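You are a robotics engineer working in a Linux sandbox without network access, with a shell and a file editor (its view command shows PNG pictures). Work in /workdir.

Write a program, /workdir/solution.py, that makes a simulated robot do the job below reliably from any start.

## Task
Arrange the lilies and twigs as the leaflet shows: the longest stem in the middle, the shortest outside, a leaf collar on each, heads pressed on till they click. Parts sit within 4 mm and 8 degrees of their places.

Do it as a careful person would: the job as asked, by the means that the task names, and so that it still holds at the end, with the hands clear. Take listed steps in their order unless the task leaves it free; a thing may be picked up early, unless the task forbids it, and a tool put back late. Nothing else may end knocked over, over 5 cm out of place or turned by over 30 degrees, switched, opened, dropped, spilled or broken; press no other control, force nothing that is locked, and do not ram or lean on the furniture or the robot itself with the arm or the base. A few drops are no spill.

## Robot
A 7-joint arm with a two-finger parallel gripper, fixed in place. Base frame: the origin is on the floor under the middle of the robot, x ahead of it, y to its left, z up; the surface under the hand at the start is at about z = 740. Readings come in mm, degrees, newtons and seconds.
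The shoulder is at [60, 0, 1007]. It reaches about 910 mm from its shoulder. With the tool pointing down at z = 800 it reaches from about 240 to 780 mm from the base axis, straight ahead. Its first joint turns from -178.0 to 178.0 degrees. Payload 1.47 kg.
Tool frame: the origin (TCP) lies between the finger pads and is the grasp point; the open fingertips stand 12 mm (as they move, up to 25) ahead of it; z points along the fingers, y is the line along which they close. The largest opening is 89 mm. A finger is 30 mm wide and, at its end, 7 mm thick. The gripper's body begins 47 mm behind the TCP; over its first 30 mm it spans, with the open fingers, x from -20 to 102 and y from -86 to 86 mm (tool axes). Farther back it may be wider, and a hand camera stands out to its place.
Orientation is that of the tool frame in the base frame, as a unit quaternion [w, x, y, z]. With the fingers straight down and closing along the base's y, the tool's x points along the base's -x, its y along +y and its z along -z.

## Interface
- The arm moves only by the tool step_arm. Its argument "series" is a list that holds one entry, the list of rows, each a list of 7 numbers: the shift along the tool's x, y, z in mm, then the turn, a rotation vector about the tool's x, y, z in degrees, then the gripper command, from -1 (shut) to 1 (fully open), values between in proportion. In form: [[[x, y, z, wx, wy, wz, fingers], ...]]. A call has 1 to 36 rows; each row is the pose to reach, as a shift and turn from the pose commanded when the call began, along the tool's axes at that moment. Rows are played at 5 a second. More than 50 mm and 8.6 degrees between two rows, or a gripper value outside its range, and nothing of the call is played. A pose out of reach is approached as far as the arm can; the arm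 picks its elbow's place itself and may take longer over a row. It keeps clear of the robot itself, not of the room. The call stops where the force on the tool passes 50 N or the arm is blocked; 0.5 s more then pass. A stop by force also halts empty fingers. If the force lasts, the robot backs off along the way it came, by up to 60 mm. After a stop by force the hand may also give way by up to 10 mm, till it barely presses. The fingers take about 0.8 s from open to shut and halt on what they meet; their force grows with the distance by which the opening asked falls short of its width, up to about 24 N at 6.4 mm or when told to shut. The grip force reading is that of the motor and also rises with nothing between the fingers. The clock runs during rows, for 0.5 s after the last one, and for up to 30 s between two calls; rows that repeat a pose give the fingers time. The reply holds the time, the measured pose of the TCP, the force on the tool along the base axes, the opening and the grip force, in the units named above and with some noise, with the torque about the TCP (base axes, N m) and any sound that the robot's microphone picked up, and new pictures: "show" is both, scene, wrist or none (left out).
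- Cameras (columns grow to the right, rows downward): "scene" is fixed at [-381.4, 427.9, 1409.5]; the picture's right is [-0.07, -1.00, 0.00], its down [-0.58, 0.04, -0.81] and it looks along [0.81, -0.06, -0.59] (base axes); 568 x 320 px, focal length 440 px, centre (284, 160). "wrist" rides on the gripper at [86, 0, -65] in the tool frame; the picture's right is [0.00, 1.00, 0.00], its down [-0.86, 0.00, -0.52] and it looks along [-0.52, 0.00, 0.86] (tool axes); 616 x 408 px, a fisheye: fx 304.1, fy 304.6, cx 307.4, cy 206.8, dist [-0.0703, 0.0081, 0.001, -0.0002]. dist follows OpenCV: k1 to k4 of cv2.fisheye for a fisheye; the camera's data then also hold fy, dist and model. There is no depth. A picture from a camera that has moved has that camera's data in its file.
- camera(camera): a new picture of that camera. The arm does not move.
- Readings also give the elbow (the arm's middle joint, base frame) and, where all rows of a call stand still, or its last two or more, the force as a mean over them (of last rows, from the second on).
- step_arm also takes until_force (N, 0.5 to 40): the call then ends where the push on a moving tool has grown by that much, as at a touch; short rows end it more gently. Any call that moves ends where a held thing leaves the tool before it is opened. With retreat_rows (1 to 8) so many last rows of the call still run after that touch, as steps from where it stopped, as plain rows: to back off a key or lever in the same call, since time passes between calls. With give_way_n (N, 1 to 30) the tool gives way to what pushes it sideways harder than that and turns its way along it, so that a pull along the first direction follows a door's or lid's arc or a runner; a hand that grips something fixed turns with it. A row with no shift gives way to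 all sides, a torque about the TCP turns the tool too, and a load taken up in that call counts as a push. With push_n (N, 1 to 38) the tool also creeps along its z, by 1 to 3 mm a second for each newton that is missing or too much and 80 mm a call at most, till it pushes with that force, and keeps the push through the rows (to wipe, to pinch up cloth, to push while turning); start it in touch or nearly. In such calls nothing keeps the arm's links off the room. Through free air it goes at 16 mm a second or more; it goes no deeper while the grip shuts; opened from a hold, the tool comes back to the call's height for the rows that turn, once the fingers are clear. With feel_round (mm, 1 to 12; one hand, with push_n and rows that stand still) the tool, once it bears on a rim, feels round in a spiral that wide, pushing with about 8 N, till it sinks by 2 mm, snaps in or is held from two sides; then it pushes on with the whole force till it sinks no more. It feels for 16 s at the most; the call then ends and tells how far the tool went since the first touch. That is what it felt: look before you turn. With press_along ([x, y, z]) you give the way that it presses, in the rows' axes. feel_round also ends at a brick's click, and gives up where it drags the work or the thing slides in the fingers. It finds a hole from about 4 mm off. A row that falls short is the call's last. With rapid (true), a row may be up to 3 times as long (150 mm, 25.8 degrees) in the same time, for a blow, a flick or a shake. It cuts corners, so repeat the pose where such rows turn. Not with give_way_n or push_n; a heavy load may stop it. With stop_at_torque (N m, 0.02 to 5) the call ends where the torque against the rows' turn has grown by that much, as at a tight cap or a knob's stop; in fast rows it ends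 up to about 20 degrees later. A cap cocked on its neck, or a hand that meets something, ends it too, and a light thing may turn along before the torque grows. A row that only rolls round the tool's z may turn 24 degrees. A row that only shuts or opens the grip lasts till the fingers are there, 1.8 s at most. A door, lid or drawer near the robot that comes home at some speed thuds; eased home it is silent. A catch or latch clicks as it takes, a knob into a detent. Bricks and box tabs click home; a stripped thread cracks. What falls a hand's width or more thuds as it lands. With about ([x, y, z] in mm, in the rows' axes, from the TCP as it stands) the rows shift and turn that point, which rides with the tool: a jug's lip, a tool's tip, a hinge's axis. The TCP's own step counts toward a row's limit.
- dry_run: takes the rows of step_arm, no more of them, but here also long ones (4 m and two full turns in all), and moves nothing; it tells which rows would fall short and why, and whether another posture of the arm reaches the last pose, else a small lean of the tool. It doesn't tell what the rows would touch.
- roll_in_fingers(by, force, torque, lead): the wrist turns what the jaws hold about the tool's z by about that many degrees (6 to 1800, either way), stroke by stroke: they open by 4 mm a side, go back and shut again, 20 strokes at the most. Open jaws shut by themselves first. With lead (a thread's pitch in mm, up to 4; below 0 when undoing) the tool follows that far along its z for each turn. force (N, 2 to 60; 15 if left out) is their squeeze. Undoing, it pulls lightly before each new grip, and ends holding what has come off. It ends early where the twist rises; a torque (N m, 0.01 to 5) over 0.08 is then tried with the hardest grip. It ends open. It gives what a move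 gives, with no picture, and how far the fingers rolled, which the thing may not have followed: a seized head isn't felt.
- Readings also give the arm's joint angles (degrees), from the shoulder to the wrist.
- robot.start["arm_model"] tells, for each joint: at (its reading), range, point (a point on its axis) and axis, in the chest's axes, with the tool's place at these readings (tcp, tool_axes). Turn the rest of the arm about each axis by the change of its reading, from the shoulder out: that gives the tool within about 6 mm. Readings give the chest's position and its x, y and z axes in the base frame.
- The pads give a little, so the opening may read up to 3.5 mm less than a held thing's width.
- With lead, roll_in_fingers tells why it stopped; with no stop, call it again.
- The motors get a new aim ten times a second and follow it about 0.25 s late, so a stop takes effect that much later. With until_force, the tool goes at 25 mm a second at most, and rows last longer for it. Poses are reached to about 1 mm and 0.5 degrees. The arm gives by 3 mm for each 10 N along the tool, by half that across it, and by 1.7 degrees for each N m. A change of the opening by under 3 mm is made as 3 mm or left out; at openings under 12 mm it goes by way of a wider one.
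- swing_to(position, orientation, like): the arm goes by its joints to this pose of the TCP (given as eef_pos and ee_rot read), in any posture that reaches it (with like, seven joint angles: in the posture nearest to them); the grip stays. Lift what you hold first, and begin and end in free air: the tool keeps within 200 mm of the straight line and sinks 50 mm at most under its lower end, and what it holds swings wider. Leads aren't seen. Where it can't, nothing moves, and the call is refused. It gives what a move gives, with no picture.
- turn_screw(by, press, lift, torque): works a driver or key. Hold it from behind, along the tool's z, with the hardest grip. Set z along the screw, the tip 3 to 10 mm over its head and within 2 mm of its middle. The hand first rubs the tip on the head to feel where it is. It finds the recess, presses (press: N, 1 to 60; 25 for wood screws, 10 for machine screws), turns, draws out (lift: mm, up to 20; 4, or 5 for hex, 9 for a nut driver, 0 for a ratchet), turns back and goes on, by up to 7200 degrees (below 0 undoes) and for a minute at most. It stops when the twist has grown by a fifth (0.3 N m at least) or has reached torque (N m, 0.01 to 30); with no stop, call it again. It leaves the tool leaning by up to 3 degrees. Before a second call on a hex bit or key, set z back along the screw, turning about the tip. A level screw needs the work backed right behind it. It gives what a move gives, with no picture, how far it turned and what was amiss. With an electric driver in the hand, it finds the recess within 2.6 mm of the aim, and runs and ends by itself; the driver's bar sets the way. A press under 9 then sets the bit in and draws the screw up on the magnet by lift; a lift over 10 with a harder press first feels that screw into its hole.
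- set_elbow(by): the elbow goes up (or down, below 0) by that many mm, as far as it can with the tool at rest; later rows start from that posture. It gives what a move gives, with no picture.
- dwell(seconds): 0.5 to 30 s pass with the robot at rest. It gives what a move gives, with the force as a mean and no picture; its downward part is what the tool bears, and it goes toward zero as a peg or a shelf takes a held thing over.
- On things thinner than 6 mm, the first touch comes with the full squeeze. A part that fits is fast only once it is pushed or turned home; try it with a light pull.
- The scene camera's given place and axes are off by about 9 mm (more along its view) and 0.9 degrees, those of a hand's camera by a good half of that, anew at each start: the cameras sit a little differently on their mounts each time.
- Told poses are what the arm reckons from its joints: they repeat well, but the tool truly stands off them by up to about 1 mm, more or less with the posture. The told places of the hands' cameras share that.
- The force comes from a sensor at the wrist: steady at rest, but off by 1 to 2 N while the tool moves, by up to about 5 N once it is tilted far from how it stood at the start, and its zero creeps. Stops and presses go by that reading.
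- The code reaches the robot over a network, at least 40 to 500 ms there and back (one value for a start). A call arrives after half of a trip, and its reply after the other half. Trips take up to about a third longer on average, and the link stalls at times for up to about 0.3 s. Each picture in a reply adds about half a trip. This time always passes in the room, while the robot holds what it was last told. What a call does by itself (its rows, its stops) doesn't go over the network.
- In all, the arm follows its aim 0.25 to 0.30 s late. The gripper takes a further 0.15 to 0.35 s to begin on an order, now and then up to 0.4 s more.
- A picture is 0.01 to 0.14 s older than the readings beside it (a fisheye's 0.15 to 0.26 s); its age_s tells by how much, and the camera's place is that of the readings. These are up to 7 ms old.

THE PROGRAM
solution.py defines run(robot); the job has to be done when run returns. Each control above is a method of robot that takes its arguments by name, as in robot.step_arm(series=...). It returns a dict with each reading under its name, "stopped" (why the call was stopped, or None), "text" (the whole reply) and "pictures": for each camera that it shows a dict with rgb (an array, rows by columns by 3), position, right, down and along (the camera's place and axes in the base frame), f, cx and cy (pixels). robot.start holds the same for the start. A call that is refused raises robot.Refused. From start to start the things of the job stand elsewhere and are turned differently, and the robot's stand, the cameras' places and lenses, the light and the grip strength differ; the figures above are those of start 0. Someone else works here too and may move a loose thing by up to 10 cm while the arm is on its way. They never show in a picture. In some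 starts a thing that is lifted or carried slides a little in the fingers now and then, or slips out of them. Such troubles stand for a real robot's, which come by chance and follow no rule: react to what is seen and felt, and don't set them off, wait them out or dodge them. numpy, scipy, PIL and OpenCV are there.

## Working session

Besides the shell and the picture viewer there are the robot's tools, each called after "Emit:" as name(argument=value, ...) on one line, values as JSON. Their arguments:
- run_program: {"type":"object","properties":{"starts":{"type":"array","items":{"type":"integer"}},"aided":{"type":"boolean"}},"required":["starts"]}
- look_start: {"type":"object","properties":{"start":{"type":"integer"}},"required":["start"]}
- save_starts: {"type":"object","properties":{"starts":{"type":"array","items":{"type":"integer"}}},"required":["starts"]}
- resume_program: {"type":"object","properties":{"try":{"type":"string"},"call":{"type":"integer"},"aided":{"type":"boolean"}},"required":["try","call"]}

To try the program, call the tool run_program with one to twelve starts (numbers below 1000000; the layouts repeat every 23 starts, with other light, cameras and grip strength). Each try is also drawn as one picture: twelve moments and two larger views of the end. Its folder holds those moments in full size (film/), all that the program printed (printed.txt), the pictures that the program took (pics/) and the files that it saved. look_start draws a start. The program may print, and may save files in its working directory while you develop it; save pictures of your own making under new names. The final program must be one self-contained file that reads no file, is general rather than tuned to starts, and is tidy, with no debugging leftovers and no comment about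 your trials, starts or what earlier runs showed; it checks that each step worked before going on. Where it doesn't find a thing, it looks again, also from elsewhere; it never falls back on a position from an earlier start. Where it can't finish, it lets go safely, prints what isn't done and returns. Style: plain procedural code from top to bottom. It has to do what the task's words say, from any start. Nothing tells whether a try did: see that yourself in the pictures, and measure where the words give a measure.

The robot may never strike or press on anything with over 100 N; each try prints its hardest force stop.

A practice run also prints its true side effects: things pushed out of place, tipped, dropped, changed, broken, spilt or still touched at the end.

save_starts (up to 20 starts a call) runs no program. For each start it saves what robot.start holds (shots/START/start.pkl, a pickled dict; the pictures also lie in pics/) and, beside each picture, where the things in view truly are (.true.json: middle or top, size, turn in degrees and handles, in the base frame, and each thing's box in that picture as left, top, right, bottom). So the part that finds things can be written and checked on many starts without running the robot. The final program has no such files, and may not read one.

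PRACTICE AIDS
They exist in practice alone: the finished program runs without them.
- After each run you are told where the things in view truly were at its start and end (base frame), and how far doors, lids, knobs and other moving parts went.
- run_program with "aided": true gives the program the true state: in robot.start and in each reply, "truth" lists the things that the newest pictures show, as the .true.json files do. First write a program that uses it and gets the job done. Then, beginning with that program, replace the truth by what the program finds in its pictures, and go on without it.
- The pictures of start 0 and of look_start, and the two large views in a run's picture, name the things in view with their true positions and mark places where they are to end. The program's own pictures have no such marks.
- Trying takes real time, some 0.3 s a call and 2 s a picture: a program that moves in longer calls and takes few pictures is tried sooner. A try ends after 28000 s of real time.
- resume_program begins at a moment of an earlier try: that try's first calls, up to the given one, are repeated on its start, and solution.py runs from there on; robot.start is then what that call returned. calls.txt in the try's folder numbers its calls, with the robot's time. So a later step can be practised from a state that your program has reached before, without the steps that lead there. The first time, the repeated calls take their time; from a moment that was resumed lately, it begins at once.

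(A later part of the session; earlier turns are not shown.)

```bash
cd /workdir && cat src/p2*.py src/p4*.py
```

```text
# ---------------------------------------------------------------- pictures

def chroma(rgb):
    """Log ratios of red and of blue to green, and the brightness."""
    light = cv2.GaussianBlur(rgb.astype(np.float32), (0, 0), 0.6) + 5
    red, green, blue = np.moveaxis(np.log(light), -1, 0)
    return red - green, blue - green, light.mean(-1)


def colour_cast(pictures):
    """How the camera tints white, judged by the blue table top, the bluest large thing in view."""
    u, v, light = np.hstack([np.array(chroma(picture["rgb"]))[:, :250:3, 60:-60:3].reshape(3, -1)
                             for picture in pictures])
    u, v = u[light > 50], v[light > 50]
    top = v - u > np.percentile(v - u, 75)
    return np.median(u[top]) + 0.12, np.median(v[top]) - 0.13


def matte(rgb, core):
    """A map of pure pixels, widened by the share that the mixed pixels round them have of it."""
    weight = cv2.GaussianBlur(core ** 2, (0, 0), 1.3)[..., None] + 1e-4
    pure = cv2.GaussianBlur(rgb * core[..., None] ** 2, (0, 0), 1.3) / weight
    near = cv2.dilate(core, cv2.getStructuringElement(cv2.MORPH_ELLIPSE, (5, 5)))
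    off = norm(rgb - pure, axis=-1) * (near > 0.05)
    return np.maximum(core, ramp(near, 0.2, 0.7) * ramp(off / (cv2.dilate(off, np.ones((5, 5))) + 1), 0.8, 0.1))


def colour_maps(rgb, cast):
    """For each colour class, how much each pixel belongs to it, from 0 to 255."""
    u, v, light = chroma(rgb)
    u, v, rgb = u - cast[0], v - cast[1], rgb.astype(np.float32)
    warm = u - v
    around = cv2.morphologyEx(light, cv2.MORPH_CLOSE, np.ones((27, 27)))
    maps = np.empty((10,) + u.shape, np.float32)
    maps[TABLE] = ramp(-warm, 0.05, 0.15) * ramp(u, -0.3, -0.23)
    maps[THING] = 1 - maps[TABLE]
    near_green = cv2.dilate(ramp(np.minimum(-u, -v), 0.03, 0.14), np.ones((5, 5)))
    maps[GREEN] = ramp(-1.5 * u - v, 0.12, 0.5) * near_green
    maps[PLANT] = matte(rgb, ramp(np.minimum(0.07 - u, -0.16 - v), 0, 0.12))
    maps[WHITE] = (ramp(warm, -0.19, -0.08) * ramp(warm, 0.32, 0.17) * ramp(v, -0.3, -0.18)
                   * ramp(light / np.median(light), 0.35, 0.55))
    maps[YELLOW] = matte(rgb, ramp(-v, 0.45, 0.65) * ramp(u, -0.15, 0))
    maps[BRASS] = ramp(-v, 0.22, 0.45) * ramp(u, -0.08, 0.04)
    maps[WOOD] = ramp(warm, 0.04, 0.22) * ramp(v, -0.65, -0.5) * ramp(u, -0.05, 0.03)
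    maps[BARK] = ramp(light / around, 0.85, 0.55) * ramp(u, -0.08, 0.04)
    maps[LIGHT] = ramp(light / np.median(light), 0.3, 1.6)
    return np.round(255 * maps).astype(np.uint8)


def to_pixels(lens, points):
    """Pixel columns and rows of points given in the camera's frame."""
    x, y, z = np.moveaxis(np.asarray(points, np.float32), -1, 0)
    r = np.hypot(x, y) + 1e-6
    angle = np.minimum(np.arctan2(r, z), 1.5)
    k, a2 = [float(c) for c in lens["dist"]], angle * angle
    scale = angle * (1 + a2 * (k[0] + a2 * (k[1] + a2 * (k[2] + a2 * k[3])))) / r
    return (float(lens["f"]) * x * scale + float(lens["cx"]),
            float(lens["fy"]) * y * scale + float(lens["cy"]))


def to_rays(lens, pixels):
    """Directions of the fisheye's pixels in the camera's frame."""
    flat = (pixels - [lens["cx"], lens["cy"]]) / [lens["f"], lens["fy"]]
    bent = angle = norm(flat, axis=1)
    for _ in range(10):
        angle = bent / np.polyval([*lens["dist"][::-1], 1], angle * angle)
    return np.column_stack([unit(flat) * np.sin(angle)[:, None], np.cos(angle)])


def told_eye(picture):
    axes = np.column_stack([picture["right"], picture["down"], picture["along"]])
    return pose_of(picture["position"], Rotation.from_matrix(axes).as_matrix())


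def eye_of(view):
    return view.told @ S.mount


def blank_out(view, hulls):
    """The view with the convex hulls of these point sets (base frame) marked as unknown."""
    mask = np.zeros(view.known.shape, np.uint8)
    for points in hulls:
        pixels = np.stack(to_pixels(view.lens, apply(inv(eye_of(view)), points)), -1)
        cv2.fillConvexPoly(mask, cv2.convexHull(np.round(pixels).astype(np.int32)), 1)
    hidden = cv2.dilate(mask, np.ones((5, 5))) > 0
    return Record(**{**vars(view), "known": np.where(hidden, np.float32(np.nan), view.known)})


def hand_view(picture, gap):
    """A picture of the hand's camera as colour maps.

    known is 1 where they tell of the room, and NaN at the picture's rim and on the hand itself."""
    maps = colour_maps(picture["rgb"], S.cast)
    known = np.ones(maps.shape[1:], np.float32)
    row, column = np.indices(known.shape)
    known[np.hypot(column - picture["cx"], row - picture["cy"]) > 0.48 * known.shape[1]] = np.nan
    known[[0, -1]] = known[:, [0, -1]] = np.nan
    view = Record(lens=picture, told=told_eye(picture), maps=maps, known=known)
    view.tool = view.told @ inv(S.camera)
    low, high = hand_boxes(gap)
    return blank_out(view, [apply(view.tool, box_points(a, b))
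                            for a, b in zip(low[:-CAMERA_BOXES], high[:-CAMERA_BOXES])])


def pixel_values(image, column, row):
    return np.vstack([cv2.remap(image, column[k:k + 30000], row[k:k + 30000], cv2.INTER_LINEAR,
                                borderMode=cv2.BORDER_REPLICATE) for k in range(0, len(row), 30000)])


def sample(view, points, colours):
    """How much the view shows these colours at points (m, n, 3) of the camera's frame."""
    height, width = view.known.shape
    column, row = to_pixels(view.lens, points)
    values = pixel_values(view.maps.reshape(-1, width), column, row + height * np.float32(colours))
    return values * pixel_values(view.known, column, row) / 255


def seen_colour(views, points, colours, unseen=0.0):
    """The mean over the views, nearer ones counting more, at points (m, n, 3) of the base frame."""
    total = weight = 0
    for view in views:
        local = apply(inv(eye_of(view)).astype(np.float32), points.astype(np.float32))
        value = sample(view, local, colours)
        near = np.where(np.isnan(value), 0, (400 / norm(local, axis=-1)) ** 3)
        total, weight = total + near * np.nan_to_num(value), weight + near
    return (total + 0.02 * unseen) / (weight + 0.02)


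def calibrate(pictures):
    """How the hand's camera truly sits, from features that several of its pictures share."""
    sift, matcher = cv2.SIFT_create(contrastThreshold=0.02), cv2.BFMatcher()
    features = []
    for picture in pictures:
        keys, codes = sift.detectAndCompute(cv2.cvtColor(picture["rgb"], cv2.COLOR_RGB2GRAY), None)
        features.append((np.array([key.pt for key in keys]) - 0.25, codes))
    told, matches = np.array([told_eye(picture) for picture in pictures]), []
    for i, j in zip(*np.triu_indices(len(pictures), 1)):
        for best, second in matcher.knnMatch(features[i][1], features[j][1], k=2):
            a, b = features[i][0][best.queryIdx], features[j][0][best.trainIdx]
            if best.distance < 0.7 * second.distance and norm(a - b) > 5:
                matches.append((i, j, *a, *b))
    matches = np.array(matches)
    first, second = matches[:, :2].astype(int).T
    rays = to_rays(pictures[0], matches[:, 2:4]), to_rays(pictures[0], matches[:, 4:])

    def misses(error):
        eyes = told @ shift(*error[:3]) @ turn(*error[3:])
        a, b = [np.einsum("nij,nj->ni", eyes[k, :3, :3], r) for k, r in zip((first, second), rays)]
        base = eyes[second, :3, 3] - eyes[first, :3, 3]
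        na, nb = np.cross(base, a), np.cross(base, b)
        miss = pictures[0]["f"] * (na * b).sum(1) / np.sqrt((na ** 2 + nb ** 2).sum(1) + 1e-6)
        return np.r_[miss, error / [50, 50, 50, 5, 5, 5]]

    error = np.zeros(6)
    for scale in (3, 1, 0.3):
        error = least_squares(misses, error, loss="cauchy", f_scale=scale).x
    return shift(*error[:3]) @ turn(*error[3:])


# ---------------------------------------------------------------- fitting shapes to pictures

def tube_outline(tube, eye):
    """Points on the outline of a body of revolution seen from the eye, and their normals."""
    frame, h0, r0, h1, r1, colour, ends = tube
    x, y, z = apply(inv(frame), [eye])[0]
    reach, slope = np.hypot(x, y) + 1e-6, (r1 - r0) / (h1 - h0)
    share = np.linspace(0.06, 0.94, max(2, int(np.sqrt(h1 - h0) * 1.3)))
    h, r = np.tile(h0 + share * (h1 - h0), 2), np.tile(r0 + share * (r1 - r0), 2)
    graze = np.degrees(np.arccos(np.clip((r + slope * (z - h)) / reach, -1, 1)))
    angle, lift = graze * np.repeat([1, -1], len(share)), np.full(len(h), -slope)
    for end in ends:
        he, re, sign = (h1, r1, 1) if end else (h0, r0, -1)
        half = np.linspace(-70, 70, 7) + (180 if (z - he) * sign > 0 else 0)
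        h, r = np.r_[h, np.full(7, he)], np.r_[r, np.full(7, re)]
        angle, lift = np.r_[angle, half], np.r_[lift, sign * np.abs(cos(half))]
    angle = angle + np.degrees(np.arctan2(y, x))
    return (apply(frame, vectors(r * cos(angle), r * sin(angle), h)),
            vectors(cos(angle), sin(angle), lift) @ frame[:3, :3].T, colour)


def own_colours(shape, eye, points):
    """The colour that the shape itself shows at these points, seen from the eye; TABLE beside it."""
    sight = shape.middle * UP - eye
    across = np.linalg.svd(sight[None])[2][1:].T

    def pixels(p):
        flat = (p - eye) @ across * (sight @ sight / ((p - eye) @ sight))[:, None]
        return np.clip(np.round(3 * flat + 160), 0, 319).astype(np.int32)

    canvas = np.full((320, 320), TABLE, np.uint8)
    corners = np.split(pixels(np.vstack([patch for patch, _ in shape.patches])),
                       np.cumsum([len(patch) for patch, _ in shape.patches]))
    for k in np.argsort(-norm([patch.mean(0) - eye for patch, _ in shape.patches], axis=1)):
        cv2.fillConvexPoly(canvas, cv2.convexHull(corners[k]), shape.patches[k][1])
    return canvas.T[tuple(pixels(points).T)]


def outline(shape, eye, band=None):
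    """Pairs of points just inside and just outside the shape's outline, seen from the eye.

    Gives the inner and outer points, their colours, and which of them lie on the round body."""
    pieces = [tube_outline(tube, eye) for tube in shape.tubes]
    on_body = sum(len(piece[0]) for piece in pieces) if hasattr(shape, "balls") else 0
    pieces += shape.rims
    if hasattr(shape, "sides"):
        edge, out, colour = shape.sides
        far = ((eye - edge) * out).sum(1, keepdims=True) < 0
        pieces.append((edge + far * shape.size[2] * UP, out, colour))
    if hasattr(shape, "buds"):
        buds = shape.buds[(unit(eye - shape.buds) * unit(shape.buds * [1, 1, 0])).sum(1) > -0.1]
        for out in (UP, -UP, unit(np.cross(buds, UP)), unit(np.cross(UP, buds))):
            pieces.append((buds + out * [2.6, 2.6, 4.8], out + 0 * buds, WHITE))
    points, out = [np.vstack([piece[k] for piece in pieces]) for k in (0, 1)]
    colours = np.concatenate([np.full(len(piece[0]), piece[2]) for piece in pieces])
    sight = unit(points - eye)
    out = unit(out - sight * (out * sight).sum(1, keepdims=True))
    fine = np.minimum(norm(points - eye, axis=1, keepdims=True) / 250, shape.band)
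    bands = [band] if band else [fine, shape.band]
    offsets, points = np.vstack([out * b for b in bands]), np.vstack([points] * len(bands))
    pairs = (points - offsets, points + offsets, np.tile(colours, len(bands)),
             np.tile(np.arange(len(colours)) < on_body, len(bands)))
    if not hasattr(shape, "patches"):
        return pairs
    inside, outside = own_colours(shape, eye, np.vstack(pairs[:2])).reshape(2, -1)
    return [values[(inside == pairs[2]) & (outside == TABLE)] for values in pairs]


def contrast(shape, view, poses, unspun, about, band=None):
    """For each pose, how well the outline parts the colours, pair by pair; NaN where unseen."""
    to_eye = inv(eye_of(view))
    inner, outer, colours, on_body = outline(shape, inv(to_eye @ about)[:3, 3], band)
    result = np.empty((len(poses), len(colours)), np.float32)
    for chosen, frames in ((on_body, unspun), (~on_body, poses)):
        if chosen.any():
            frames = (to_eye @ frames).astype(np.float32)
            a, b = [sample(view, apply(frames, p[chosen].astype(np.float32)), colours[chosen])
                    for p in (inner, outer)]
            result[:, chosen] = a - 0.85 * b
    return result


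def match(shape, pose, views):
    """How well the shape shows at this pose, from 0 to 1, and the share of it that is in view."""
    values = np.concatenate([[np.nan]] + [contrast(shape, view, pose[None], pose[None], pose)[0]
                                          for view in views])
    seen = ~np.isnan(values)
    return values[seen].sum() / (seen.sum() + 1), seen.mean()


def fit(shape, pose, views, spread, rounds=16, band=None, pivot=None, trust=0.0005):
    """The pose nearby at which the shape fits the views best, by an evolving cloud of trials.

    spread gives the uncertainty along and about the pivot's x, y and z; zero holds that fixed."""
    if not views:
        return pose
    random, spread = np.random.default_rng(0), np.array(spread, float)
    pivot = shift(z=shape.middle) if pivot is None else pivot
    mean, cover = np.zeros(6), np.eye(6)
    rank = np.log(20.5) - np.log(np.arange(1, 21))
    rank /= rank.sum()

    def poses_at(steps):
        x, y, z, a, b, c = (steps * spread).T
        unspun = pose @ pivot @ shift(x, y, z) @ turn(a, b) @ inv(pivot)
        return unspun @ turn(z=c), unspun

    for _ in range(rounds):
        steps = mean + random.standard_normal((120, 6)) @ np.linalg.cholesky(cover).T
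        steps[0] = mean
        poses, unspun = poses_at(steps)
        unspun = unspun @ turn(z=mean[5] * spread[5])
        values = np.hstack([contrast(shape, view, poses, unspun, poses[0], band) for view in views])
        usual = np.nansum(values) / (np.isfinite(values).sum() + 1)
        score = np.nansum(values - usual, 1) / (np.isfinite(values[0]).sum() + 10)
        score -= trust * (steps ** 2).sum(1)
        best = steps[np.argsort(-score)[:20]] - mean
        cover = 0.3 * cover + 0.7 * (best.T * rank) @ best + 1e-6 * np.eye(6)
        mean = mean + rank @ best
    return poses_at(mean)[0]


def best_views(views, point, count):
    """The views that show the point, the nearest first."""
    shown = [(norm(eye_of(view)[:3, 3] - point), k) for k, view in enumerate(views)
             if not np.isnan(sample(view, apply(inv(eye_of(view)), [[point]]), [TABLE])[0, 0])]
    return [views[k] for _, k in sorted(shown)[:count]]


# ---------------------------------------------------------------- finding things

GOOD_MATCH = {"collar": 0.52, **dict.fromkeys(HEADS, 0.42), **dict.fromkeys(RODS, 0.38)}
SURE_MATCH = {**GOOD_MATCH, "collar": 0.7}    # a collar looks much the same when upside down
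FAIR_MATCH, POOR_MATCH = 0.32, 0.19


def level_grid(centre, radius, pitch, height):
    steps = np.arange(-radius, radius + 1, pitch)
    return vectors(centre[0] + steps[None], centre[1] + steps[:, None], height)


def in_rectangle(points, rectangle, margin=0):
    x0, y0, x1, y1 = np.add(rectangle, [-margin, -margin, margin, margin])
< truncated lines 305-306 >
...)


def over_fixture(name, points, margin=0):
    return in_rectangle(apply(inv(S.fixtures[name]), points), FOOTPRINTS[name], margin)


def depth_in(polygon, points, walls_only=False):
    """How far inside a convex polygon the points lie, seen from above.

    Only edges that the robot stands well inside of can have a wall along them."""
    inward = unit((np.roll(polygon, -1, 0) - polygon)[:, ::-1] * [-1, 1])
    base = -(inward * polygon).sum(1)
    chosen = base > (300 if walls_only else -np.inf)
    return (points[..., :2] @ inward[chosen].T + base[chosen]).min(-1, initial=1000)


def hull_of(points):
    hull = cv2.convexHull(np.ascontiguousarray(points[:, :2], np.float32))
    return cv2.approxPolyDP(hull, 8, True)[:, 0].astype(float)


def find_table(views):
    """The outline of the table top."""
    grid = level_grid((400, 0), 1200, 10, S.table)
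    top = (seen_colour(views, grid, TABLE) > 0.7) & (norm(grid[..., :2], axis=-1) > 170)
    top = cv2.morphologyEx(top.astype(np.uint8), cv2.MORPH_OPEN, np.ones((3, 3)))
    count, labels = cv2.connectedComponents(cv2.dilate(top, np.ones((11, 11))))
    if count < 2:
        raise Trouble("the table was not seen")
    return hull_of(grid[(labels == np.bincount(labels[top > 0]).argmax()) & (top > 0)])


def support_height(points, margin=0):
    """The height of what lies under these points."""
    height = np.full(points.shape[:-1], float(S.table))
    for name in set(S.fixtures) - {"leaflet"}:
        height[over_fixture(name, points, margin)] = S.table + HEIGHTS[name]
    return height


def find_fixture(name, views, centre, radius):
    """The pose of the board, the rack, the stand or the leaflet, or None."""
    colour, rise, box = {"board": (WOOD, 12, FOOTPRINTS[name]), "rack": (WOOD, 30, FOOTPRINTS[name]),
                         "stand": (THING, 30, FOOTPRINTS[name]),
                         "leaflet": (THING, 0, (-210, 0, 210, 70))}[name]
    grid = level_grid(centre, radius + 240, 6, S.table + rise)
    shown = seen_colour(views, grid, colour, unseen=0.4) - 0.4
    shown[depth_in(S.outline, grid) < 10] = -0.2
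    for other in set(S.fixtures) - {name}:
        shown[over_fixture(other, grid, 8)] = -0.2
    cells, best = level_grid((0, 0), 240, 6, 0), (-np.inf, None)
    for yaw in range(0, 360 if name == "leaflet" else 180, 5):
        local = apply(turn(z=-yaw), cells)
        inside = in_rectangle(local, box)
        band = in_rectangle(local, box, 24) & ~inside
        if name == "leaflet":
            band &= local[..., 1] < box[3]
        score = cv2.filter2D(shown, -1, inside / inside.sum() - band / band.sum())[40:-40, 40:-40]
        if score.max() > best[0]:
            x, y, _ = grid[40:-40, 40:-40].reshape(-1, 3)[score.argmax()]
            best = score.max(), shift(x, y, S.table) @ turn(z=yaw)
    views = best_views(views, best[1][:3, 3], 6)
    if not views:
        return None
    poses = [fit(SHAPES[name], best[1] @ turn(z=flip), views, (5, 5, 0, 0, 0, 2))
             for flip in ((0, 180) if name in ("stand", "board") else (0,))]
    scores = np.array([match(SHAPES[name], pose, views)[0] for pose in poses])
    if scores.max() < 0.4:
        return None
    if name == "board":
        pegs = PEGS[:, None] + vectors(*combinations([-2, 0, 2], [-2, 0, 2], [-2]))
        scores = [np.median(seen_colour(views, apply(pose, pegs), BARK).max(1)) for pose in poses]
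    return poses[np.argmax(scores)]


def place_of(part):
    """The pose of a part; one that is in place rides with the stand."""
    return part.pose if part.step is None else S.fixtures["stand"] @ part.pose


def carry(parts, change):
    for part in parts:
        part.pose = change @ part.pose


def middle_of(part):
    return point_of(place_of(part), z=SHAPES[part.kind].middle)


def hull_points(kind, pose):
    balls = SHAPES[kind].balls
    return apply(pose, (balls[:, None, :3] + balls[:, None, 3:] * np.vstack(
        [np.eye(3), -np.eye(3)])).reshape(-1, 3))


def without(views, parts):
    """The views with these parts marked as unknown."""
    return [blank_out(view, [hull_points(part.kind, place_of(part)) for part in parts])
            for view in views]


def pieces_of(kind, pose):
    """Convex point sets that together cover a part closely, each with its colour."""
    if kind in RODS:
        return [(hull_points(kind, pose), BARK if kind == "twig" else GREEN)]
    return [(apply(pose, patch), GREEN if colour == PLANT else colour)
            for patch, colour in SHAPES[kind].patches]


def unconfused(views, part):
    """The views with what of other parts hides this one, or has its colour, marked as unknown."""
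    colours, middle = {colour for _, colour in pieces_of(part.kind, np.eye(4))}, middle_of(part)
    pieces = [piece for other in all_but(part) for piece in pieces_of(other.kind, place_of(other))]

    def confusing(eye):
        return [points for points, colour in pieces if apply(inv(eye), points)[:, 2].min() > 0 and (
            colour in colours or norm(points - eye[:3, 3], axis=1).min() < norm(middle - eye[:3, 3]))]

    return [blank_out(view, confusing(eye_of(view))) for view in views]


def all_but(part):
    return [other for other in S.parts if other is not part]


def can_rest(kind, pose):
    """Whether a part could lie like this: on something, and not sunk into it."""
    balls = moved_balls(pose, SHAPES[kind].balls)
    height = (balls[:, 2] - balls[:, 3] - support_height(balls[:, :3])).min()
    standing = shape_at(kind, pose) is not SHAPES[kind]
    return standing or -8 < height < (100 if over_fixture("stand", balls[:, :3], 30).any() else 20)


def settled(kind, pose):
    """A lying rod or head as it would rest on what is under it; a head rests on two petals."""
    shape = SHAPES[kind]
    if kind in HEADS:
        pose = pose @ turn(z=bearing(pose[2, :3]) % 60 - 30)
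    balls = moved_balls(pose, shape.balls)
    along = shape.balls[:, 2] - shape.middle
    axis = point_of(pose, z=shape.middle)[2] + along * pose[2, 2]
    needed = support_height(balls[:, :3]) + balls[:, 3] + axis - balls[:, 2]
    slopes = np.linspace(-0.4, 0.4, 161)
    heights = (needed - np.outer(slopes, along)).max(1)
    x, y, _ = middle = point_of(pose, z=shape.middle)
    tip = np.degrees(np.arcsin(slopes[heights.argmin()]) - np.arcsin(pose[2, 2]))
    return (shift(x, y, heights.min()) @ turn(*(tip * unit(np.cross(pose[:3, 2], UP))))
            @ pose_of(-middle) @ pose)


def refit_lying(kind, pose, views):
    """Fits a lying rod or head again from how it would rest, if the views agree with that."""
    shape, rest = SHAPES[kind], settled(kind, pose)
    if kind in HEADS:
        rest, slack = fit(shape, rest, views, (1.5, 1.5, 1, 2, 2, 4), 12), 0.015
    elif apart(pose @ shift(z=shape.middle), rest @ shift(z=shape.middle))[0] < 4:
        level = shift(z=shape.middle) @ turn(z=bearing(rest[2, :3]))
        rest, slack = fit(shape, rest, views, (0, 1.5, 1.5, 1.5, 0, 0), 8, pivot=level), 0.06
    else:
        return pose
    return rest if match(shape, rest, views)[0] > match(shape, pose, views)[0] - slack else pose


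def refit(kind, pose, views, spread=3.0, lean=6.0):
    """The pose of a part that is roughly known, and how well it matches there.

    A lying twig looks much the same when shifted by one bud, so those shifts are tried too."""
    shape, slide, lying = shape_at(kind, pose), 1, abs(pose[2, 2]) < 0.4
    if shape is not SHAPES[kind] and over_fixture("rack", pose[None, :3, 3])[0]:
        x, y, _ = point_of(pose, z=shape.middle + 15)
        pose = shift(x, y, S.table + HEIGHTS["rack"] - RACK_DEPTH) @ turn(z=bearing(pose[:3, 0]))
        slide, lean = 0, 0.6
    elif kind in RODS:
        lean /= 3
    if spread > 1.5:
        spin = 0 if kind in RODS else 12
        pose = fit(shape, pose, views, (spread, spread, spread * slide, lean, lean, spin), 7, band=3)
        spread, lean = 1.5, lean / 2 if slide else lean
    spreads = (spread, spread, spread * slide, lean, lean, 0 if kind in STEM_LENGTH else 8)
    results = []
    for pose in pose @ shift(z=[0, -16.7, 16.7] if kind == "twig" and lying else [0]):
        if kind == "twig":
            pose = max(pose @ turn(z=np.arange(0, 360, 15)), key=lambda p: match(shape, p, views)[0])
        pose = fit(shape, pose, views, spreads, 12, trust=0.0005 if slide else 0.003)
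        if lying and kind != "collar":
            pose = refit_lying(kind, pose, views)
        results.append((pose, match(shape, pose, views)[0]))
    return max(results, key=lambda result: result[1])


def resting_axes(kind, upright):
    """The ways in which a part may be turned where it rests."""
    if kind in RODS and upright:
        return np.eye(4)[None]
    if kind in RODS:
        yaw, tilt = combinations(np.arange(0, 360, 5), [78, 90, 102])
        return turn(z=yaw) @ turn(y=tilt)
    if kind == "collar" and upright:
        return turn(z=np.arange(0, 180, 15))
    if kind == "collar":
        yaw, roll, tilt = combinations(np.arange(0, 360, 20), [-18, 0, 18], [85, 172])
        return turn(z=yaw) @ turn(y=roll) @ turn(x=tilt)
    yaw, tilt = combinations(np.arange(0, 360, 15), [60, 76])
    axes = np.vstack([turn(z=yaw) @ turn(y=tilt), turn(x=[0, 180])])
    return np.vstack([axes, axes @ turn(z=30)])


def identify(kind, upright, colour, spot, views):
    """The best pose for a part of this kind that shows this colour at this spot, and its match."""
    shape, steps = shape_at(kind, resting_axes(kind, upright)[0]), np.arange(-2, 3)
    if kind in RODS:
        along = [RACK_DEPTH + 35] if upright else np.arange(0, 2 * shape.middle, 5)
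        offsets = shift(*combinations([-2, 0, 2], [-2, 0, 2], along))
    elif colour == GREEN:
        offsets = shift(*combinations(2.5 * steps, 2.5 * steps, 8 + 2.5 * steps))
    else:
        offsets = shift(*combinations(4 * steps, 4 * steps, 44 + 4 * steps))
    trials = []
    for rest in pose_of(spot) @ resting_axes(kind, upright):
        poses = rest @ inv(offsets)
        about = poses[len(poses) // 2]
        score = sum(np.nansum(contrast(shape, view, poses, poses, about, 2.5) - 0.25, 1)
                    for view in views[:4])
        trials.append((score.max(), poses[score.argmax()]))
    trials.sort(key=lambda trial: -trial[0])
    return max((refit(kind, pose, views) for _, pose in trials[:2]), key=lambda result: result[1])


def stem_kind(spot, views):
    """Which of the stems stands at this spot over the rack, by the height at which green ends."""
    def step_at_top(kind):
        top = S.table + HEIGHTS["rack"] - RACK_DEPTH + STEM_LENGTH[kind]
        points = vectors(spot[0], spot[1], top + np.array([[-15, -10, -5, 7, 11, 15]]))
        return sum(np.nan_to_num(sample(view, apply(inv(eye_of(view)), points), [GREEN] * 6)
                                 @ [1, 1, 1, -1, -1, -1])[0] for view in views)
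    return max(STEM_LENGTH, key=step_at_top)


def loose_parts(kind):
    return [part for part in S.parts if part.step is None and part.kind == kind]


def lose(part):
    S.parts.remove(part)
    S.last_seen.append((part.kind, middle_of(part)))


def missing(kind):
    known = S.parts + [S.load] * bool(S.load)
    return sum(step[0] == kind for step in STEPS) - sum(part.kind == kind for part in known)


# What is searched for, the plainest first: kinds, upright, colour, heights, and the blob's size.
SEARCHES = [(("twig",), True, BARK, (12, 25, 35, 52, 68), 1.5),
            (tuple(STEM_LENGTH), True, GREEN, (12, 25, 35, 45, 58), 1.5),
            (("yellow",), False, YELLOW, (18, 30, 46), 10), (("white",), False, WHITE, (18, 30, 46), 10),
            (("collar",), True, GREEN, (8,), 3), (("white",), False, GREEN, (8,), 3),
            (("collar",), False, GREEN, (8,), 3), (("collar",), False, GREEN, (21,), 3),
            (("twig",), False, BARK, (5,), 1.5),
            *[((kind,), False, GREEN, (4,), 1.5) for kind in STEM_LENGTH]]


def blobs(views, grid, wanted, colour, rises, size):
    """How much a blob of this colour and size stands out over each cell, and at what height."""
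    shown = np.zeros(grid.shape[:2] + (len(rises),), np.float32)
    cells = cv2.dilate(wanted.astype(np.uint8), np.ones((25, 25))) > 0
    shown[cells] = seen_colour(views, grid[cells][:, None] + np.outer(rises, UP), colour)
    if colour in (WHITE, YELLOW):
        shown = cv2.morphologyEx(shown, cv2.MORPH_CLOSE, np.ones((7, 7)))
    shown = cv2.GaussianBlur(shown, (0, 0), size / 3) - cv2.GaussianBlur(shown, (0, 0), 8 + size / 3)
    shown = shown.reshape(grid.shape[:2] + (-1,)) * wanted[..., None]
    if colour in (WHITE, YELLOW):
        return shown.max(-1), np.array(rises)[shown.argmax(-1)]
    return shown.mean(-1), np.full(wanted.shape, rises[len(rises) // 2])


def find_parts(views, centre, radius):
    """Searches the views round this place for all parts whose whereabouts are not known."""
    grid = level_grid(centre, radius + 40, 3, 0)
    grid[..., 2] = support_height(grid)
    wanted = (depth_in(S.outline, grid) > -10) & (norm((grid - centre)[..., :2], axis=-1) < radius)
    wanted &= ~over_fixture("leaflet", grid) & (norm(grid[..., :2], axis=-1) < 980)
    views, doubtful = without(views, S.parts), []
    for kinds, upright, colour, rises, size in SEARCHES:
        cells = wanted & over_fixture("rack", grid) if upright and kinds[0] in RODS else wanted
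        if not any(map(missing, kinds)) or not cells.any():
            continue
        shown, height = blobs(views, grid, cells, colour, rises, size)
        failures = 0
        while any(map(missing, kinds)) and shown.max() > 0.25 and failures < 6:
            cell = np.unravel_index(shown.argmax(), shown.shape)
            spot = grid[cell] + height[cell] * UP
            shown[norm(grid - grid[cell], axis=-1) < 10 + 2 * size] = 0
            near = best_views(views, spot, 5)
            if not near or seen_colour(views, spot + size * np.eye(3)[None], colour).max() < 0.3:
                continue
            kind = stem_kind(spot, best_views(views, spot, 8)) if len(kinds) > 1 else kinds[0]
            pose, score = identify(kind, upright, colour, spot, near)
            log('  found', kind, upright, spot, '%.2f' % score, pose[:3, 2])  #D
            score *= can_rest(kind, pose) and match(shape_at(kind, pose), pose, near)[1] > 0.25
            part = Record(kind=kind, pose=pose, step=None, failures=0, tried=[], score=score)
            if score > SURE_MATCH[kind] and missing(kind):
                S.parts.append(part)
                views = without(views, [part])
            else:
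                doubtful.append(part)
                failures += 1 if score < GOOD_MATCH[kind] else 0.5
    for part in sorted(doubtful, key=lambda part: -part.score):
        score, seen = match(shape_at(part.kind, part.pose), part.pose, best_views(views, middle_of(part), 5))
        if missing(part.kind) and min(score, part.score) > FAIR_MATCH and seen > 0.3:
            S.parts.append(part)
            views = without(views, [part])
```

```bash
cd /workdir && cat src/p5*.py
```

```text
# ---------------------------------------------------------------- moving

def tool_pose():
    w, x, y, z = S.reading["ee_rot"]
    return pose_of(S.reading["eef_pos"], Rotation.from_quat([x, y, z, w]).as_matrix())


def posture():
    return np.array(S.reading["joint angles"], float)


def note(reply):
    """Takes in the readings of a reply, and notices when the fingers have lost their part."""
    S.reading, S.gap = reply, reply["finger_gap"]
    S.clicked |= any(line.startswith("heard") and ("snap" in line or "click" in line)
                     for line in reply["text"].splitlines())
    log_reply(reply)  #D
    if S.load and (S.gap < 0.7 * S.load.grasp.width - 2.5 or "left" in (reply["stopped"] or "")):
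        kind, S.load = S.load.kind, None
        S.last_seen.append((kind, tool_pose()[:3, 3]))
        raise Trouble(f"the {NAMES[kind]} slipped out of the fingers")


def send(steps, **options):
    """Plays these steps, each a pose in the frame of the tool as it stands."""
    rows = np.column_stack([steps[:, :3, 3], rotation_vector(steps),
                            np.full(len(steps), 2 * S.order / FULL_GAP - 1)])
    note(S.robot.step_arm(series=[rows.tolist()], **options))


def play(step, pace=30, rest=0, **options):
    """Moves straight on by this step, pace mm in each row, then rests for some rows."""
    distance, angle = apart(np.eye(4), step)
    count = min(int(max(distance, 5 * angle) / pace) + 1, 36 - rest)
    send(between(np.eye(4), step, np.minimum(np.arange(1, count + rest + 1) / count, 1)), **options)


def check_arrival(goal):
    if S.reading["stopped"] or apart(tool_pose(), goal)[0] > 8:
        raise Trouble("the arm did not get where it was sent")


def go(goal, pace=30, rest=1, **options):
    """Goes straight to the goal through free air."""
    play(inv(tool_pose()) @ goal, pace, rest, **options)
    check_arrival(goal)


def feel_toward(goal, force, pace=3):
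    """Goes gently toward the goal; tells whether it got there without meeting anything."""
    play(inv(tool_pose()) @ goal, pace, until_force=force)
    return not S.reading["stopped"]


def set_fingers(gap):
    S.order = gap
    play(np.eye(4), rest=3)


def follow(poses, joints):
    """The postures that the arm takes up by itself along these poses, or None if it cannot."""
    postures = [joints]
    for pose in poses[::-5][::-1]:
        (after,), (reached,) = solve(pose[None], postures[-1], 8, margin=0)
        if not reached or np.abs(after - postures[-1]).max() > 35:
            return None
        postures.append(after)
    return np.array(postures)


def keeps_off_base(poses):
    radius = norm(poses[:, :2, 3], axis=1)
    return radius.min() > min(200, radius[0] - 4)


def straight_way(poses, joints, margin):
    """The posture at the end of a way that is free and within reach, or None."""
    free = keeps_off_base(poses) and clearance(poses).min() > margin
    postures = follow(poses, joints) if free else None
    if postures is None:
        return None
    distance = arm_distance(postures)
    return postures[-1] if distance.min() > min(distance[0] - 3, 8) else None


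def room_at(poses):
    """The margin to keep on short ways that begin or end at these poses."""
    return np.clip(clearance(np.array(poses)).min() - 1.5, 0.2, 5)


def exits(pose, joints):
    """Straight ways from a pose out into free air: their lengths, corners and last postures."""
    margin, ways = room_at([pose]), []
    at_first, inward = min(clearance(pose[None])[0] - 1.5, margin), -unit(pose[:3, 3] * [1, 1, 0])
    for back in (0, 50):
        corner = pose @ shift(z=-back)
        start = straight_way(line(pose, corner), joints, at_first)
        for slant in (0, 0.7) if start is not None else ():
            here, reached = corner, start
            for rise in (0, 40, 90, 150, 220, 300):
                end = pose_of(rise * (UP + slant * inward)) @ corner
                reached = straight_way(line(here, end), reached, margin if back + rise > 50 else at_first)
                if reached is None:
                    break
                if (rise or not slant) and clearance(end[None])[0] > 20:
                    ways.append((back + rise * (1 + slant), [corner] * bool(back) + [end], reached))
                here = end
    return ways


def ready_fingers(gap):
    """Sets the empty fingers to this opening, after going where they have room for that."""
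    def has_room(pose):
        return min(clearance(pose[None], trial)[0] for trial in np.linspace(S.gap, gap, 5)) > 5

    if not has_room(tool_pose()):
        ways = [way for way in exits(tool_pose(), posture()) if has_room(way[1][-1])]
        go_by(min(ways, key=lambda way: way[0], default=(0, []))[1])
    before = S.order
    set_fingers(gap)
    if S.gap > gap + 4:
        set_fingers(before)
        raise Trouble("there was something between the fingers")


def swing_is_free(start, end, arm_margin):
    joints = np.linspace(start, end, int(np.abs(end - start).max() / 2.5) + 2)
    for samples in (joints[::6], joints):
        tools = forward(samples)[0]
        if (not keeps_off_base(tools) or clearance(tools).min() < 15
                or arm_distance(samples).min() < arm_margin):
            return False
    return True


def arc_between(start, end):
    """The way of the tool when the joints turn evenly between two postures."""
    return forward(np.linspace(start, end, int(2 * np.abs(end - start).max()) + 2))[0]


def swing(arc):
    """Leads the tool along an arc."""
    distance, angle = apart(arc[:-1], arc[1:])
    rows = np.cumsum(np.maximum(distance / 32, angle / 5.5)).astype(int)
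    arc = arc[1:][np.diff(rows, append=-1) != 0]
    for piece in np.array_split(arc, len(arc) // 25 + 1):
        send(inv(tool_pose()) @ piece)
        check_arrival(piece[-1])


def go_by(corners):
    for pose in corners:
        if apart(tool_pose(), pose)[0] > 2:
            go(pose, rest=0)


def arm_room(joints, way):
    """The least distance of the arm from everything, along a way that begins in this posture."""
    postures = follow(way, joints)
    return -np.inf if postures is None else arm_distance(postures).min()


def will_do(joints, planned, onward):
    """Whether a posture leaves the arm about as much room on the way onward as the planned one."""
    return arm_room(joints, onward) >= min(arm_room(planned, onward) - 4, 12)


def route(goal, joints, onward=None):
    """Rises as little as is needed, swings over and comes down at the goal, if there is a way.

    With a way onward, the posture that the arm would take up has to be fit for that."""
    ways_out, ways_in = exits(tool_pose(), posture()), exits(goal, joints)
    if not ways_out or not ways_in:
        return False
    margin = min(15, arm_distance(np.array([way[2] for way in ways_out])).max() - 3)
    pairs = sorted(product(ways_out, ways_in), key=lambda pair: pair[0][0] + pair[1][0])
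    free = (pair for pair in pairs[:150] if swing_is_free(pair[0][2], pair[1][2], margin))
    for (_, out, start), (_, back, end) in islice(free, 6):
        arc, corners = arc_between(start, end), [*back[::-1], goal]
        postures = follow(np.vstack([arc[::4], *map(line, corners, corners[1:])]), start)
        if postures is None or arm_distance(postures).min() < min(margin, 5):
            continue
        if onward is not None and (np.diff(strain(np.array([joints, postures[-1]]))) > 18
                                   or not will_do(postures[-1], joints, onward)):
            return False
        go_by(out)
        swing(arc)
        go_by(corners[1:])
        return True
    return False


def untwist(base, twist=0, roll=0):
    """Goes high over the table and, if it can, takes up a posture there with these angles of the
    first, the third and the last joint."""
    joints = np.array([base, -14, twist, 87, 0, 106, roll])
    hub = forward(joints[None])[0][0]
    if not route(hub, joints):
        go_by(max(exits(tool_pose(), posture()), key=lambda way: way[0], default=(0, []))[1])
    margin = min(15, arm_distance(posture()[None])[0] - 3)
    if np.abs(posture() - joints).max() > 15 and swing_is_free(posture(), joints, margin):
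        x, y, z, w = Rotation.from_matrix(hub[:3, :3]).as_quat().tolist()
        log('untwist', posture(), joints)  #D
        with suppress(S.robot.Refused):
            note(S.robot.swing_to(position=hub[:3, 3].tolist(), orientation=[w, x, y, z],
                                  like=joints.tolist()))


def travel(goal, joints, then=None):
    """Brings the tool to the goal in about this posture, clear of all that is known, and so that
    it can then go straight on to another pose."""
    here, onward = tool_pose(), line(goal, goal if then is None else then)
    distance, angle = apart(here, goal)
    if distance < 150 and angle < 45:
        there = distance + angle < 2
        end = posture() if there else straight_way(line(here, goal), posture(), room_at([here, goal]))
        if end is not None and will_do(end, joints, onward):
            return None if there else go(goal, rest=0)
    if route(goal, joints, onward):
        return None
    for angles in (joints[[0, 2, 6]], [bearing(goal[:3, 3])], [bearing(here[:3, 3])]):
        untwist(*angles)
        if route(goal, joints):
            return None
    raise Trouble("there is no free way to the next place")


def check_arm_room(goal):
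    if arm_room(posture(), line(tool_pose(), goal)) < -2:
        raise Trouble("the arm has no room to go on")


def back_away():
    """Draws the hand back from whatever it is near."""
    here = tool_pose()
    ends = [here @ shift(z=-45), shift(z=45) @ here, shift(z=30) @ here @ shift(z=-30)]
    feel_toward(max(ends, key=lambda end: clearance(line(here, end)[1:]).clip(None, 8).mean()), 10, 5)


# ---------------------------------------------------------------- looking

def picture_at(pose):
    go(pose, rest=2, show="wrist")
    return S.reading["pictures"]["wrist"]


def look(pose):
    view = hand_view(picture_at(pose), S.gap)
    log_view(view)  #D
    return view


def look_twice(pose, base=32):
    """Two views from round a pose, well apart across the line of sight if there is room."""
    margin, sight, views = room_at([pose]), (pose @ S.camera)[:3, 2], []
    for x, y, back, rise in ((0, 1, 0, 0), (0, -1, 0, 0), (0, 1, 0, 1), (0, -1, 0, 1), (0, 1, 1, 0),
                             (0, -1, 1, 0), (0, 0, 0, 0), (-1, 0, 1, 0), (1, 0, 0, 0), (0, 0, 2, 0),
                             (0, 1, 0, 2), (0, -1, 0, 2), (0, 0, 0, 2), (0, 0, 0, 3), (0, 0, 3, 0)):
        trial = shift(z=30 * rise) @ pose @ shift(base * x, base * y, -30 * back)
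        if views and norm(np.cross(trial[:3, 3] - views[0].tool[:3, 3], sight)) < 0.8 * base:
            continue
        ways = [line(tool_pose(), trial), np.vstack([line(tool_pose(), pose), line(pose, trial)])]
        for k, way in enumerate(ways):
            if straight_way(np.vstack([way, line(trial, pose)]), posture(), margin) is not None:
                if k:
                    go(pose, rest=0)
                views.append(look(trial))
                break
        if len(views) == 2:
            return views
    return (views or [look(pose)]) + [look(pose)]


def facing(point, heading, tilt, distance):
    """The tool's poses from which the camera has the point in the middle of its picture."""
    sight = S.camera[:3, 3] + np.multiply.outer(distance, S.camera[:3, 2])
    return pose_of(point) @ hand_axes(heading, tilt) @ pose_of(-sight)


def visit(poses, costs):
    """Travels to the best of these poses that is free and within reach; None if there is none."""
    free = np.nonzero((clearance(poses) > 25) & (reach_left(poses) > 0)
                      & (norm(poses[:, :2, 3], axis=1) > 240))[0]
    free = free[np.argsort(costs[free])[:40]]
    if not len(free):
        return None
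    joints, effort = best_postures(poses[free, None])
    for k in np.argsort(effort + costs[free])[:2]:
        if np.isfinite(effort[k]):
            try:
                travel(poses[free[k]], joints[k])
                return poses[free[k]]
            except Trouble:
                if S.reading["stopped"]:
                    raise
    return None


def look_around(point, distance, headings=(0,), tilt=20):
    """Pairs of views of a place, from about this far and from about these sides."""
    views = []
    for heading in headings:
        swerve, lean, farther = combinations([0, -25, 25, -50, 50], [0, -18, 18, 36], [0, 60, 130, 220])
        pose = visit(facing(point, bearing(point) + heading + swerve, tilt + lean, distance + farther),
                     0.4 * np.abs(swerve) + 0.6 * np.abs(lean) + 0.3 * farther)
        if pose is not None:
            views += look_twice(pose, distance / 5)
    return views


def ring_pictures(offset):
    """Pictures looking down from two arcs over the table."""
    pictures = []
    for radius, pitch, inset, order in ((400, 34, 20, 1), (640, 24, 130, -1)):
        angles = np.arange(-120, 121, 5.0)
        angles = angles[depth_in(S.outline, radius * vectors(cos(angles), sin(angles), 0)) > inset]
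        if not len(angles):
            continue
        angles = np.linspace(angles[0], angles[-1], int(np.ceil(np.ptp(angles) / pitch)) + 1)
        for angle in angles[::order] + offset * pitch:
            tilt = np.array([31, 20, 8, 42, 20])
            axes = hand_axes(angle, tilt) @ shift(*-S.camera[:3, 3])
            eyes = turn(z=angle) @ shift(radius - np.array([0, 0, 0, 0, 60]), 0, S.table + 450)
            pose = visit(pose_of(eyes[:, :3, 3]) @ axes, np.abs(tilt - 31.0) + [0, 0, 0, 0, 30])
            if pose is not None:
                pictures.append(picture_at(pose))
    return pictures


def survey_views(pictures):
    """Views of these pictures, with the camera's tint and the table's outline judged from them."""
    S.cast = colour_cast(pictures)
    views = [hand_view(picture, S.gap) for picture in pictures]
    S.outline = find_table(views)
    return views


def find_fixtures(views):
    for name in FOOTPRINTS:
        pose = find_fixture(name, views, (500, 0), 800)
        if pose is not None:
            S.fixtures[name] = pose


def first_survey():
    """Learns the hand's camera, the table, the fixtures and the parts."""
    top = shift(z=max(0, S.table + 390 - tool_pose()[2, 3])) @ tool_pose()
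    pictures = [picture_at(top @ turn(z=angle)) for angle in (0, 45, -45)]
    survey_views(pictures)
    for offset in (0, 0.4, -0.3):
        pictures += ring_pictures(offset)
        S.mount = calibrate(pictures)
        find_fixtures(survey_views(pictures))
        if len(S.fixtures) == len(FOOTPRINTS):
            break
    else:
        raise Trouble("the " + " and the ".join(set(FOOTPRINTS) - set(S.fixtures)) + " cannot be found")
    centre = S.fixtures["stand"][:3, 3]
    for heading, tilt in ((-70, 10), (0, 15), (70, 10)):
        swerve, distance = combinations([0, -20, 20], [390, 450, 520])
        pose = visit(facing(centre, bearing(centre) + heading + swerve, tilt, distance),
                     np.abs(swerve) + 0.2 * distance)
        if pose is not None:
            pictures.append(picture_at(pose))
    S.mount = calibrate(pictures)
    views = survey_views(pictures)
    find_fixtures(views)
    find_parts(views, np.array([450, 0, 0]), 950)
    S.floor = S.table
    S.holes = np.array([inv(S.fixtures["rack"]) @ part.pose for part in S.parts
                        if shape_at(part.kind, part.pose) is not SHAPES[part.kind]]).reshape(-1, 4, 4)
    log_world()  #D


def shows(views, point):
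    """The views that have the point near, in the picture and not behind a fixture."""
    return [view for view in best_views(views, point, len(views))
            if norm(eye_of(view)[:3, 3] - point) < 520
            and solid_distance(np.linspace(point + 10 * UP, eye_of(view)[:3, 3], 40)).min() > 0]


def is_gone(part, views):
    """Whether the views show plainly that the part is not where it was."""
    pose = place_of(part)
    shape = shape_at(part.kind, pose)
    views = shows(views, middle_of(part))[:4]
    if len(views) < 2 or max(match(shape, pose, [view])[0] for view in views) > 0.3:
        return False
    views = without(views, all_but(part))
    return match(shape, pose, views)[1] > 0.45 and refit(part.kind, pose, views, 2, 4)[1] < 0.27


def check_fixtures(views):
    """Finds again any fixture that the views show to have been moved."""
    for name in ("stand", "rack", "board"):
        before = S.fixtures[name]
        near = shows(views, point_of(before, z=HEIGHTS[name]))
        score, seen = match(SHAPES[name], before, near)
        if seen < 0.4 or score > 0.22:
            continue
        log('fixture doubt', name, score, seen)  #D
        after = find_fixture(name, look_around(before[:3, 3], 430, (0, 50)), before[:3, 3], 150)
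        if after is not None and apart(before, after)[0] > 4:
            carry([part for part in S.parts if part.step is None
                   and over_fixture(name, middle_of(part)[None])[0]], after @ inv(before))
            S.fixtures[name] = after
            raise Trouble(f"the {name} has been moved")


def review(views, centre, radius=170):
    """Brings what is known of the loose parts round a place up to date."""
    for part in [part for part in S.parts if part.step is None]:
        distance = norm((middle_of(part) - centre)[:2])
        if distance < radius and is_gone(part, views):
            log('gone', part.kind, middle_of(part))  #D
            lose(part)
    if any(map(missing, NAMES)):
        find_parts(views, centre, radius + 40)


def search_last_seen():
    """Looks for the parts that were lost, round the places where that happened."""
    while S.last_seen:
        kind, (x, y, _) = S.last_seen.pop()
        point = np.array([x, y, S.table + 20])
        for distance, headings, radius in ((330, (0,), 200), (420, (-55, 55), 330)):
            if missing(kind):
                review(look_around(point, distance, headings), point, radius)


def search_table(kind):
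    """Looks all over the table for a part of this kind."""
    offset = np.random.default_rng(int(S.reading["t"])).uniform(-0.4, 0.4)
    views = [hand_view(picture, S.gap) for picture in ring_pictures(offset)]
    review(views, np.array([450, 0, 0]), 950)
    if not loose_parts(kind):
        raise Trouble(f"no {NAMES[kind]} is to be seen")
```

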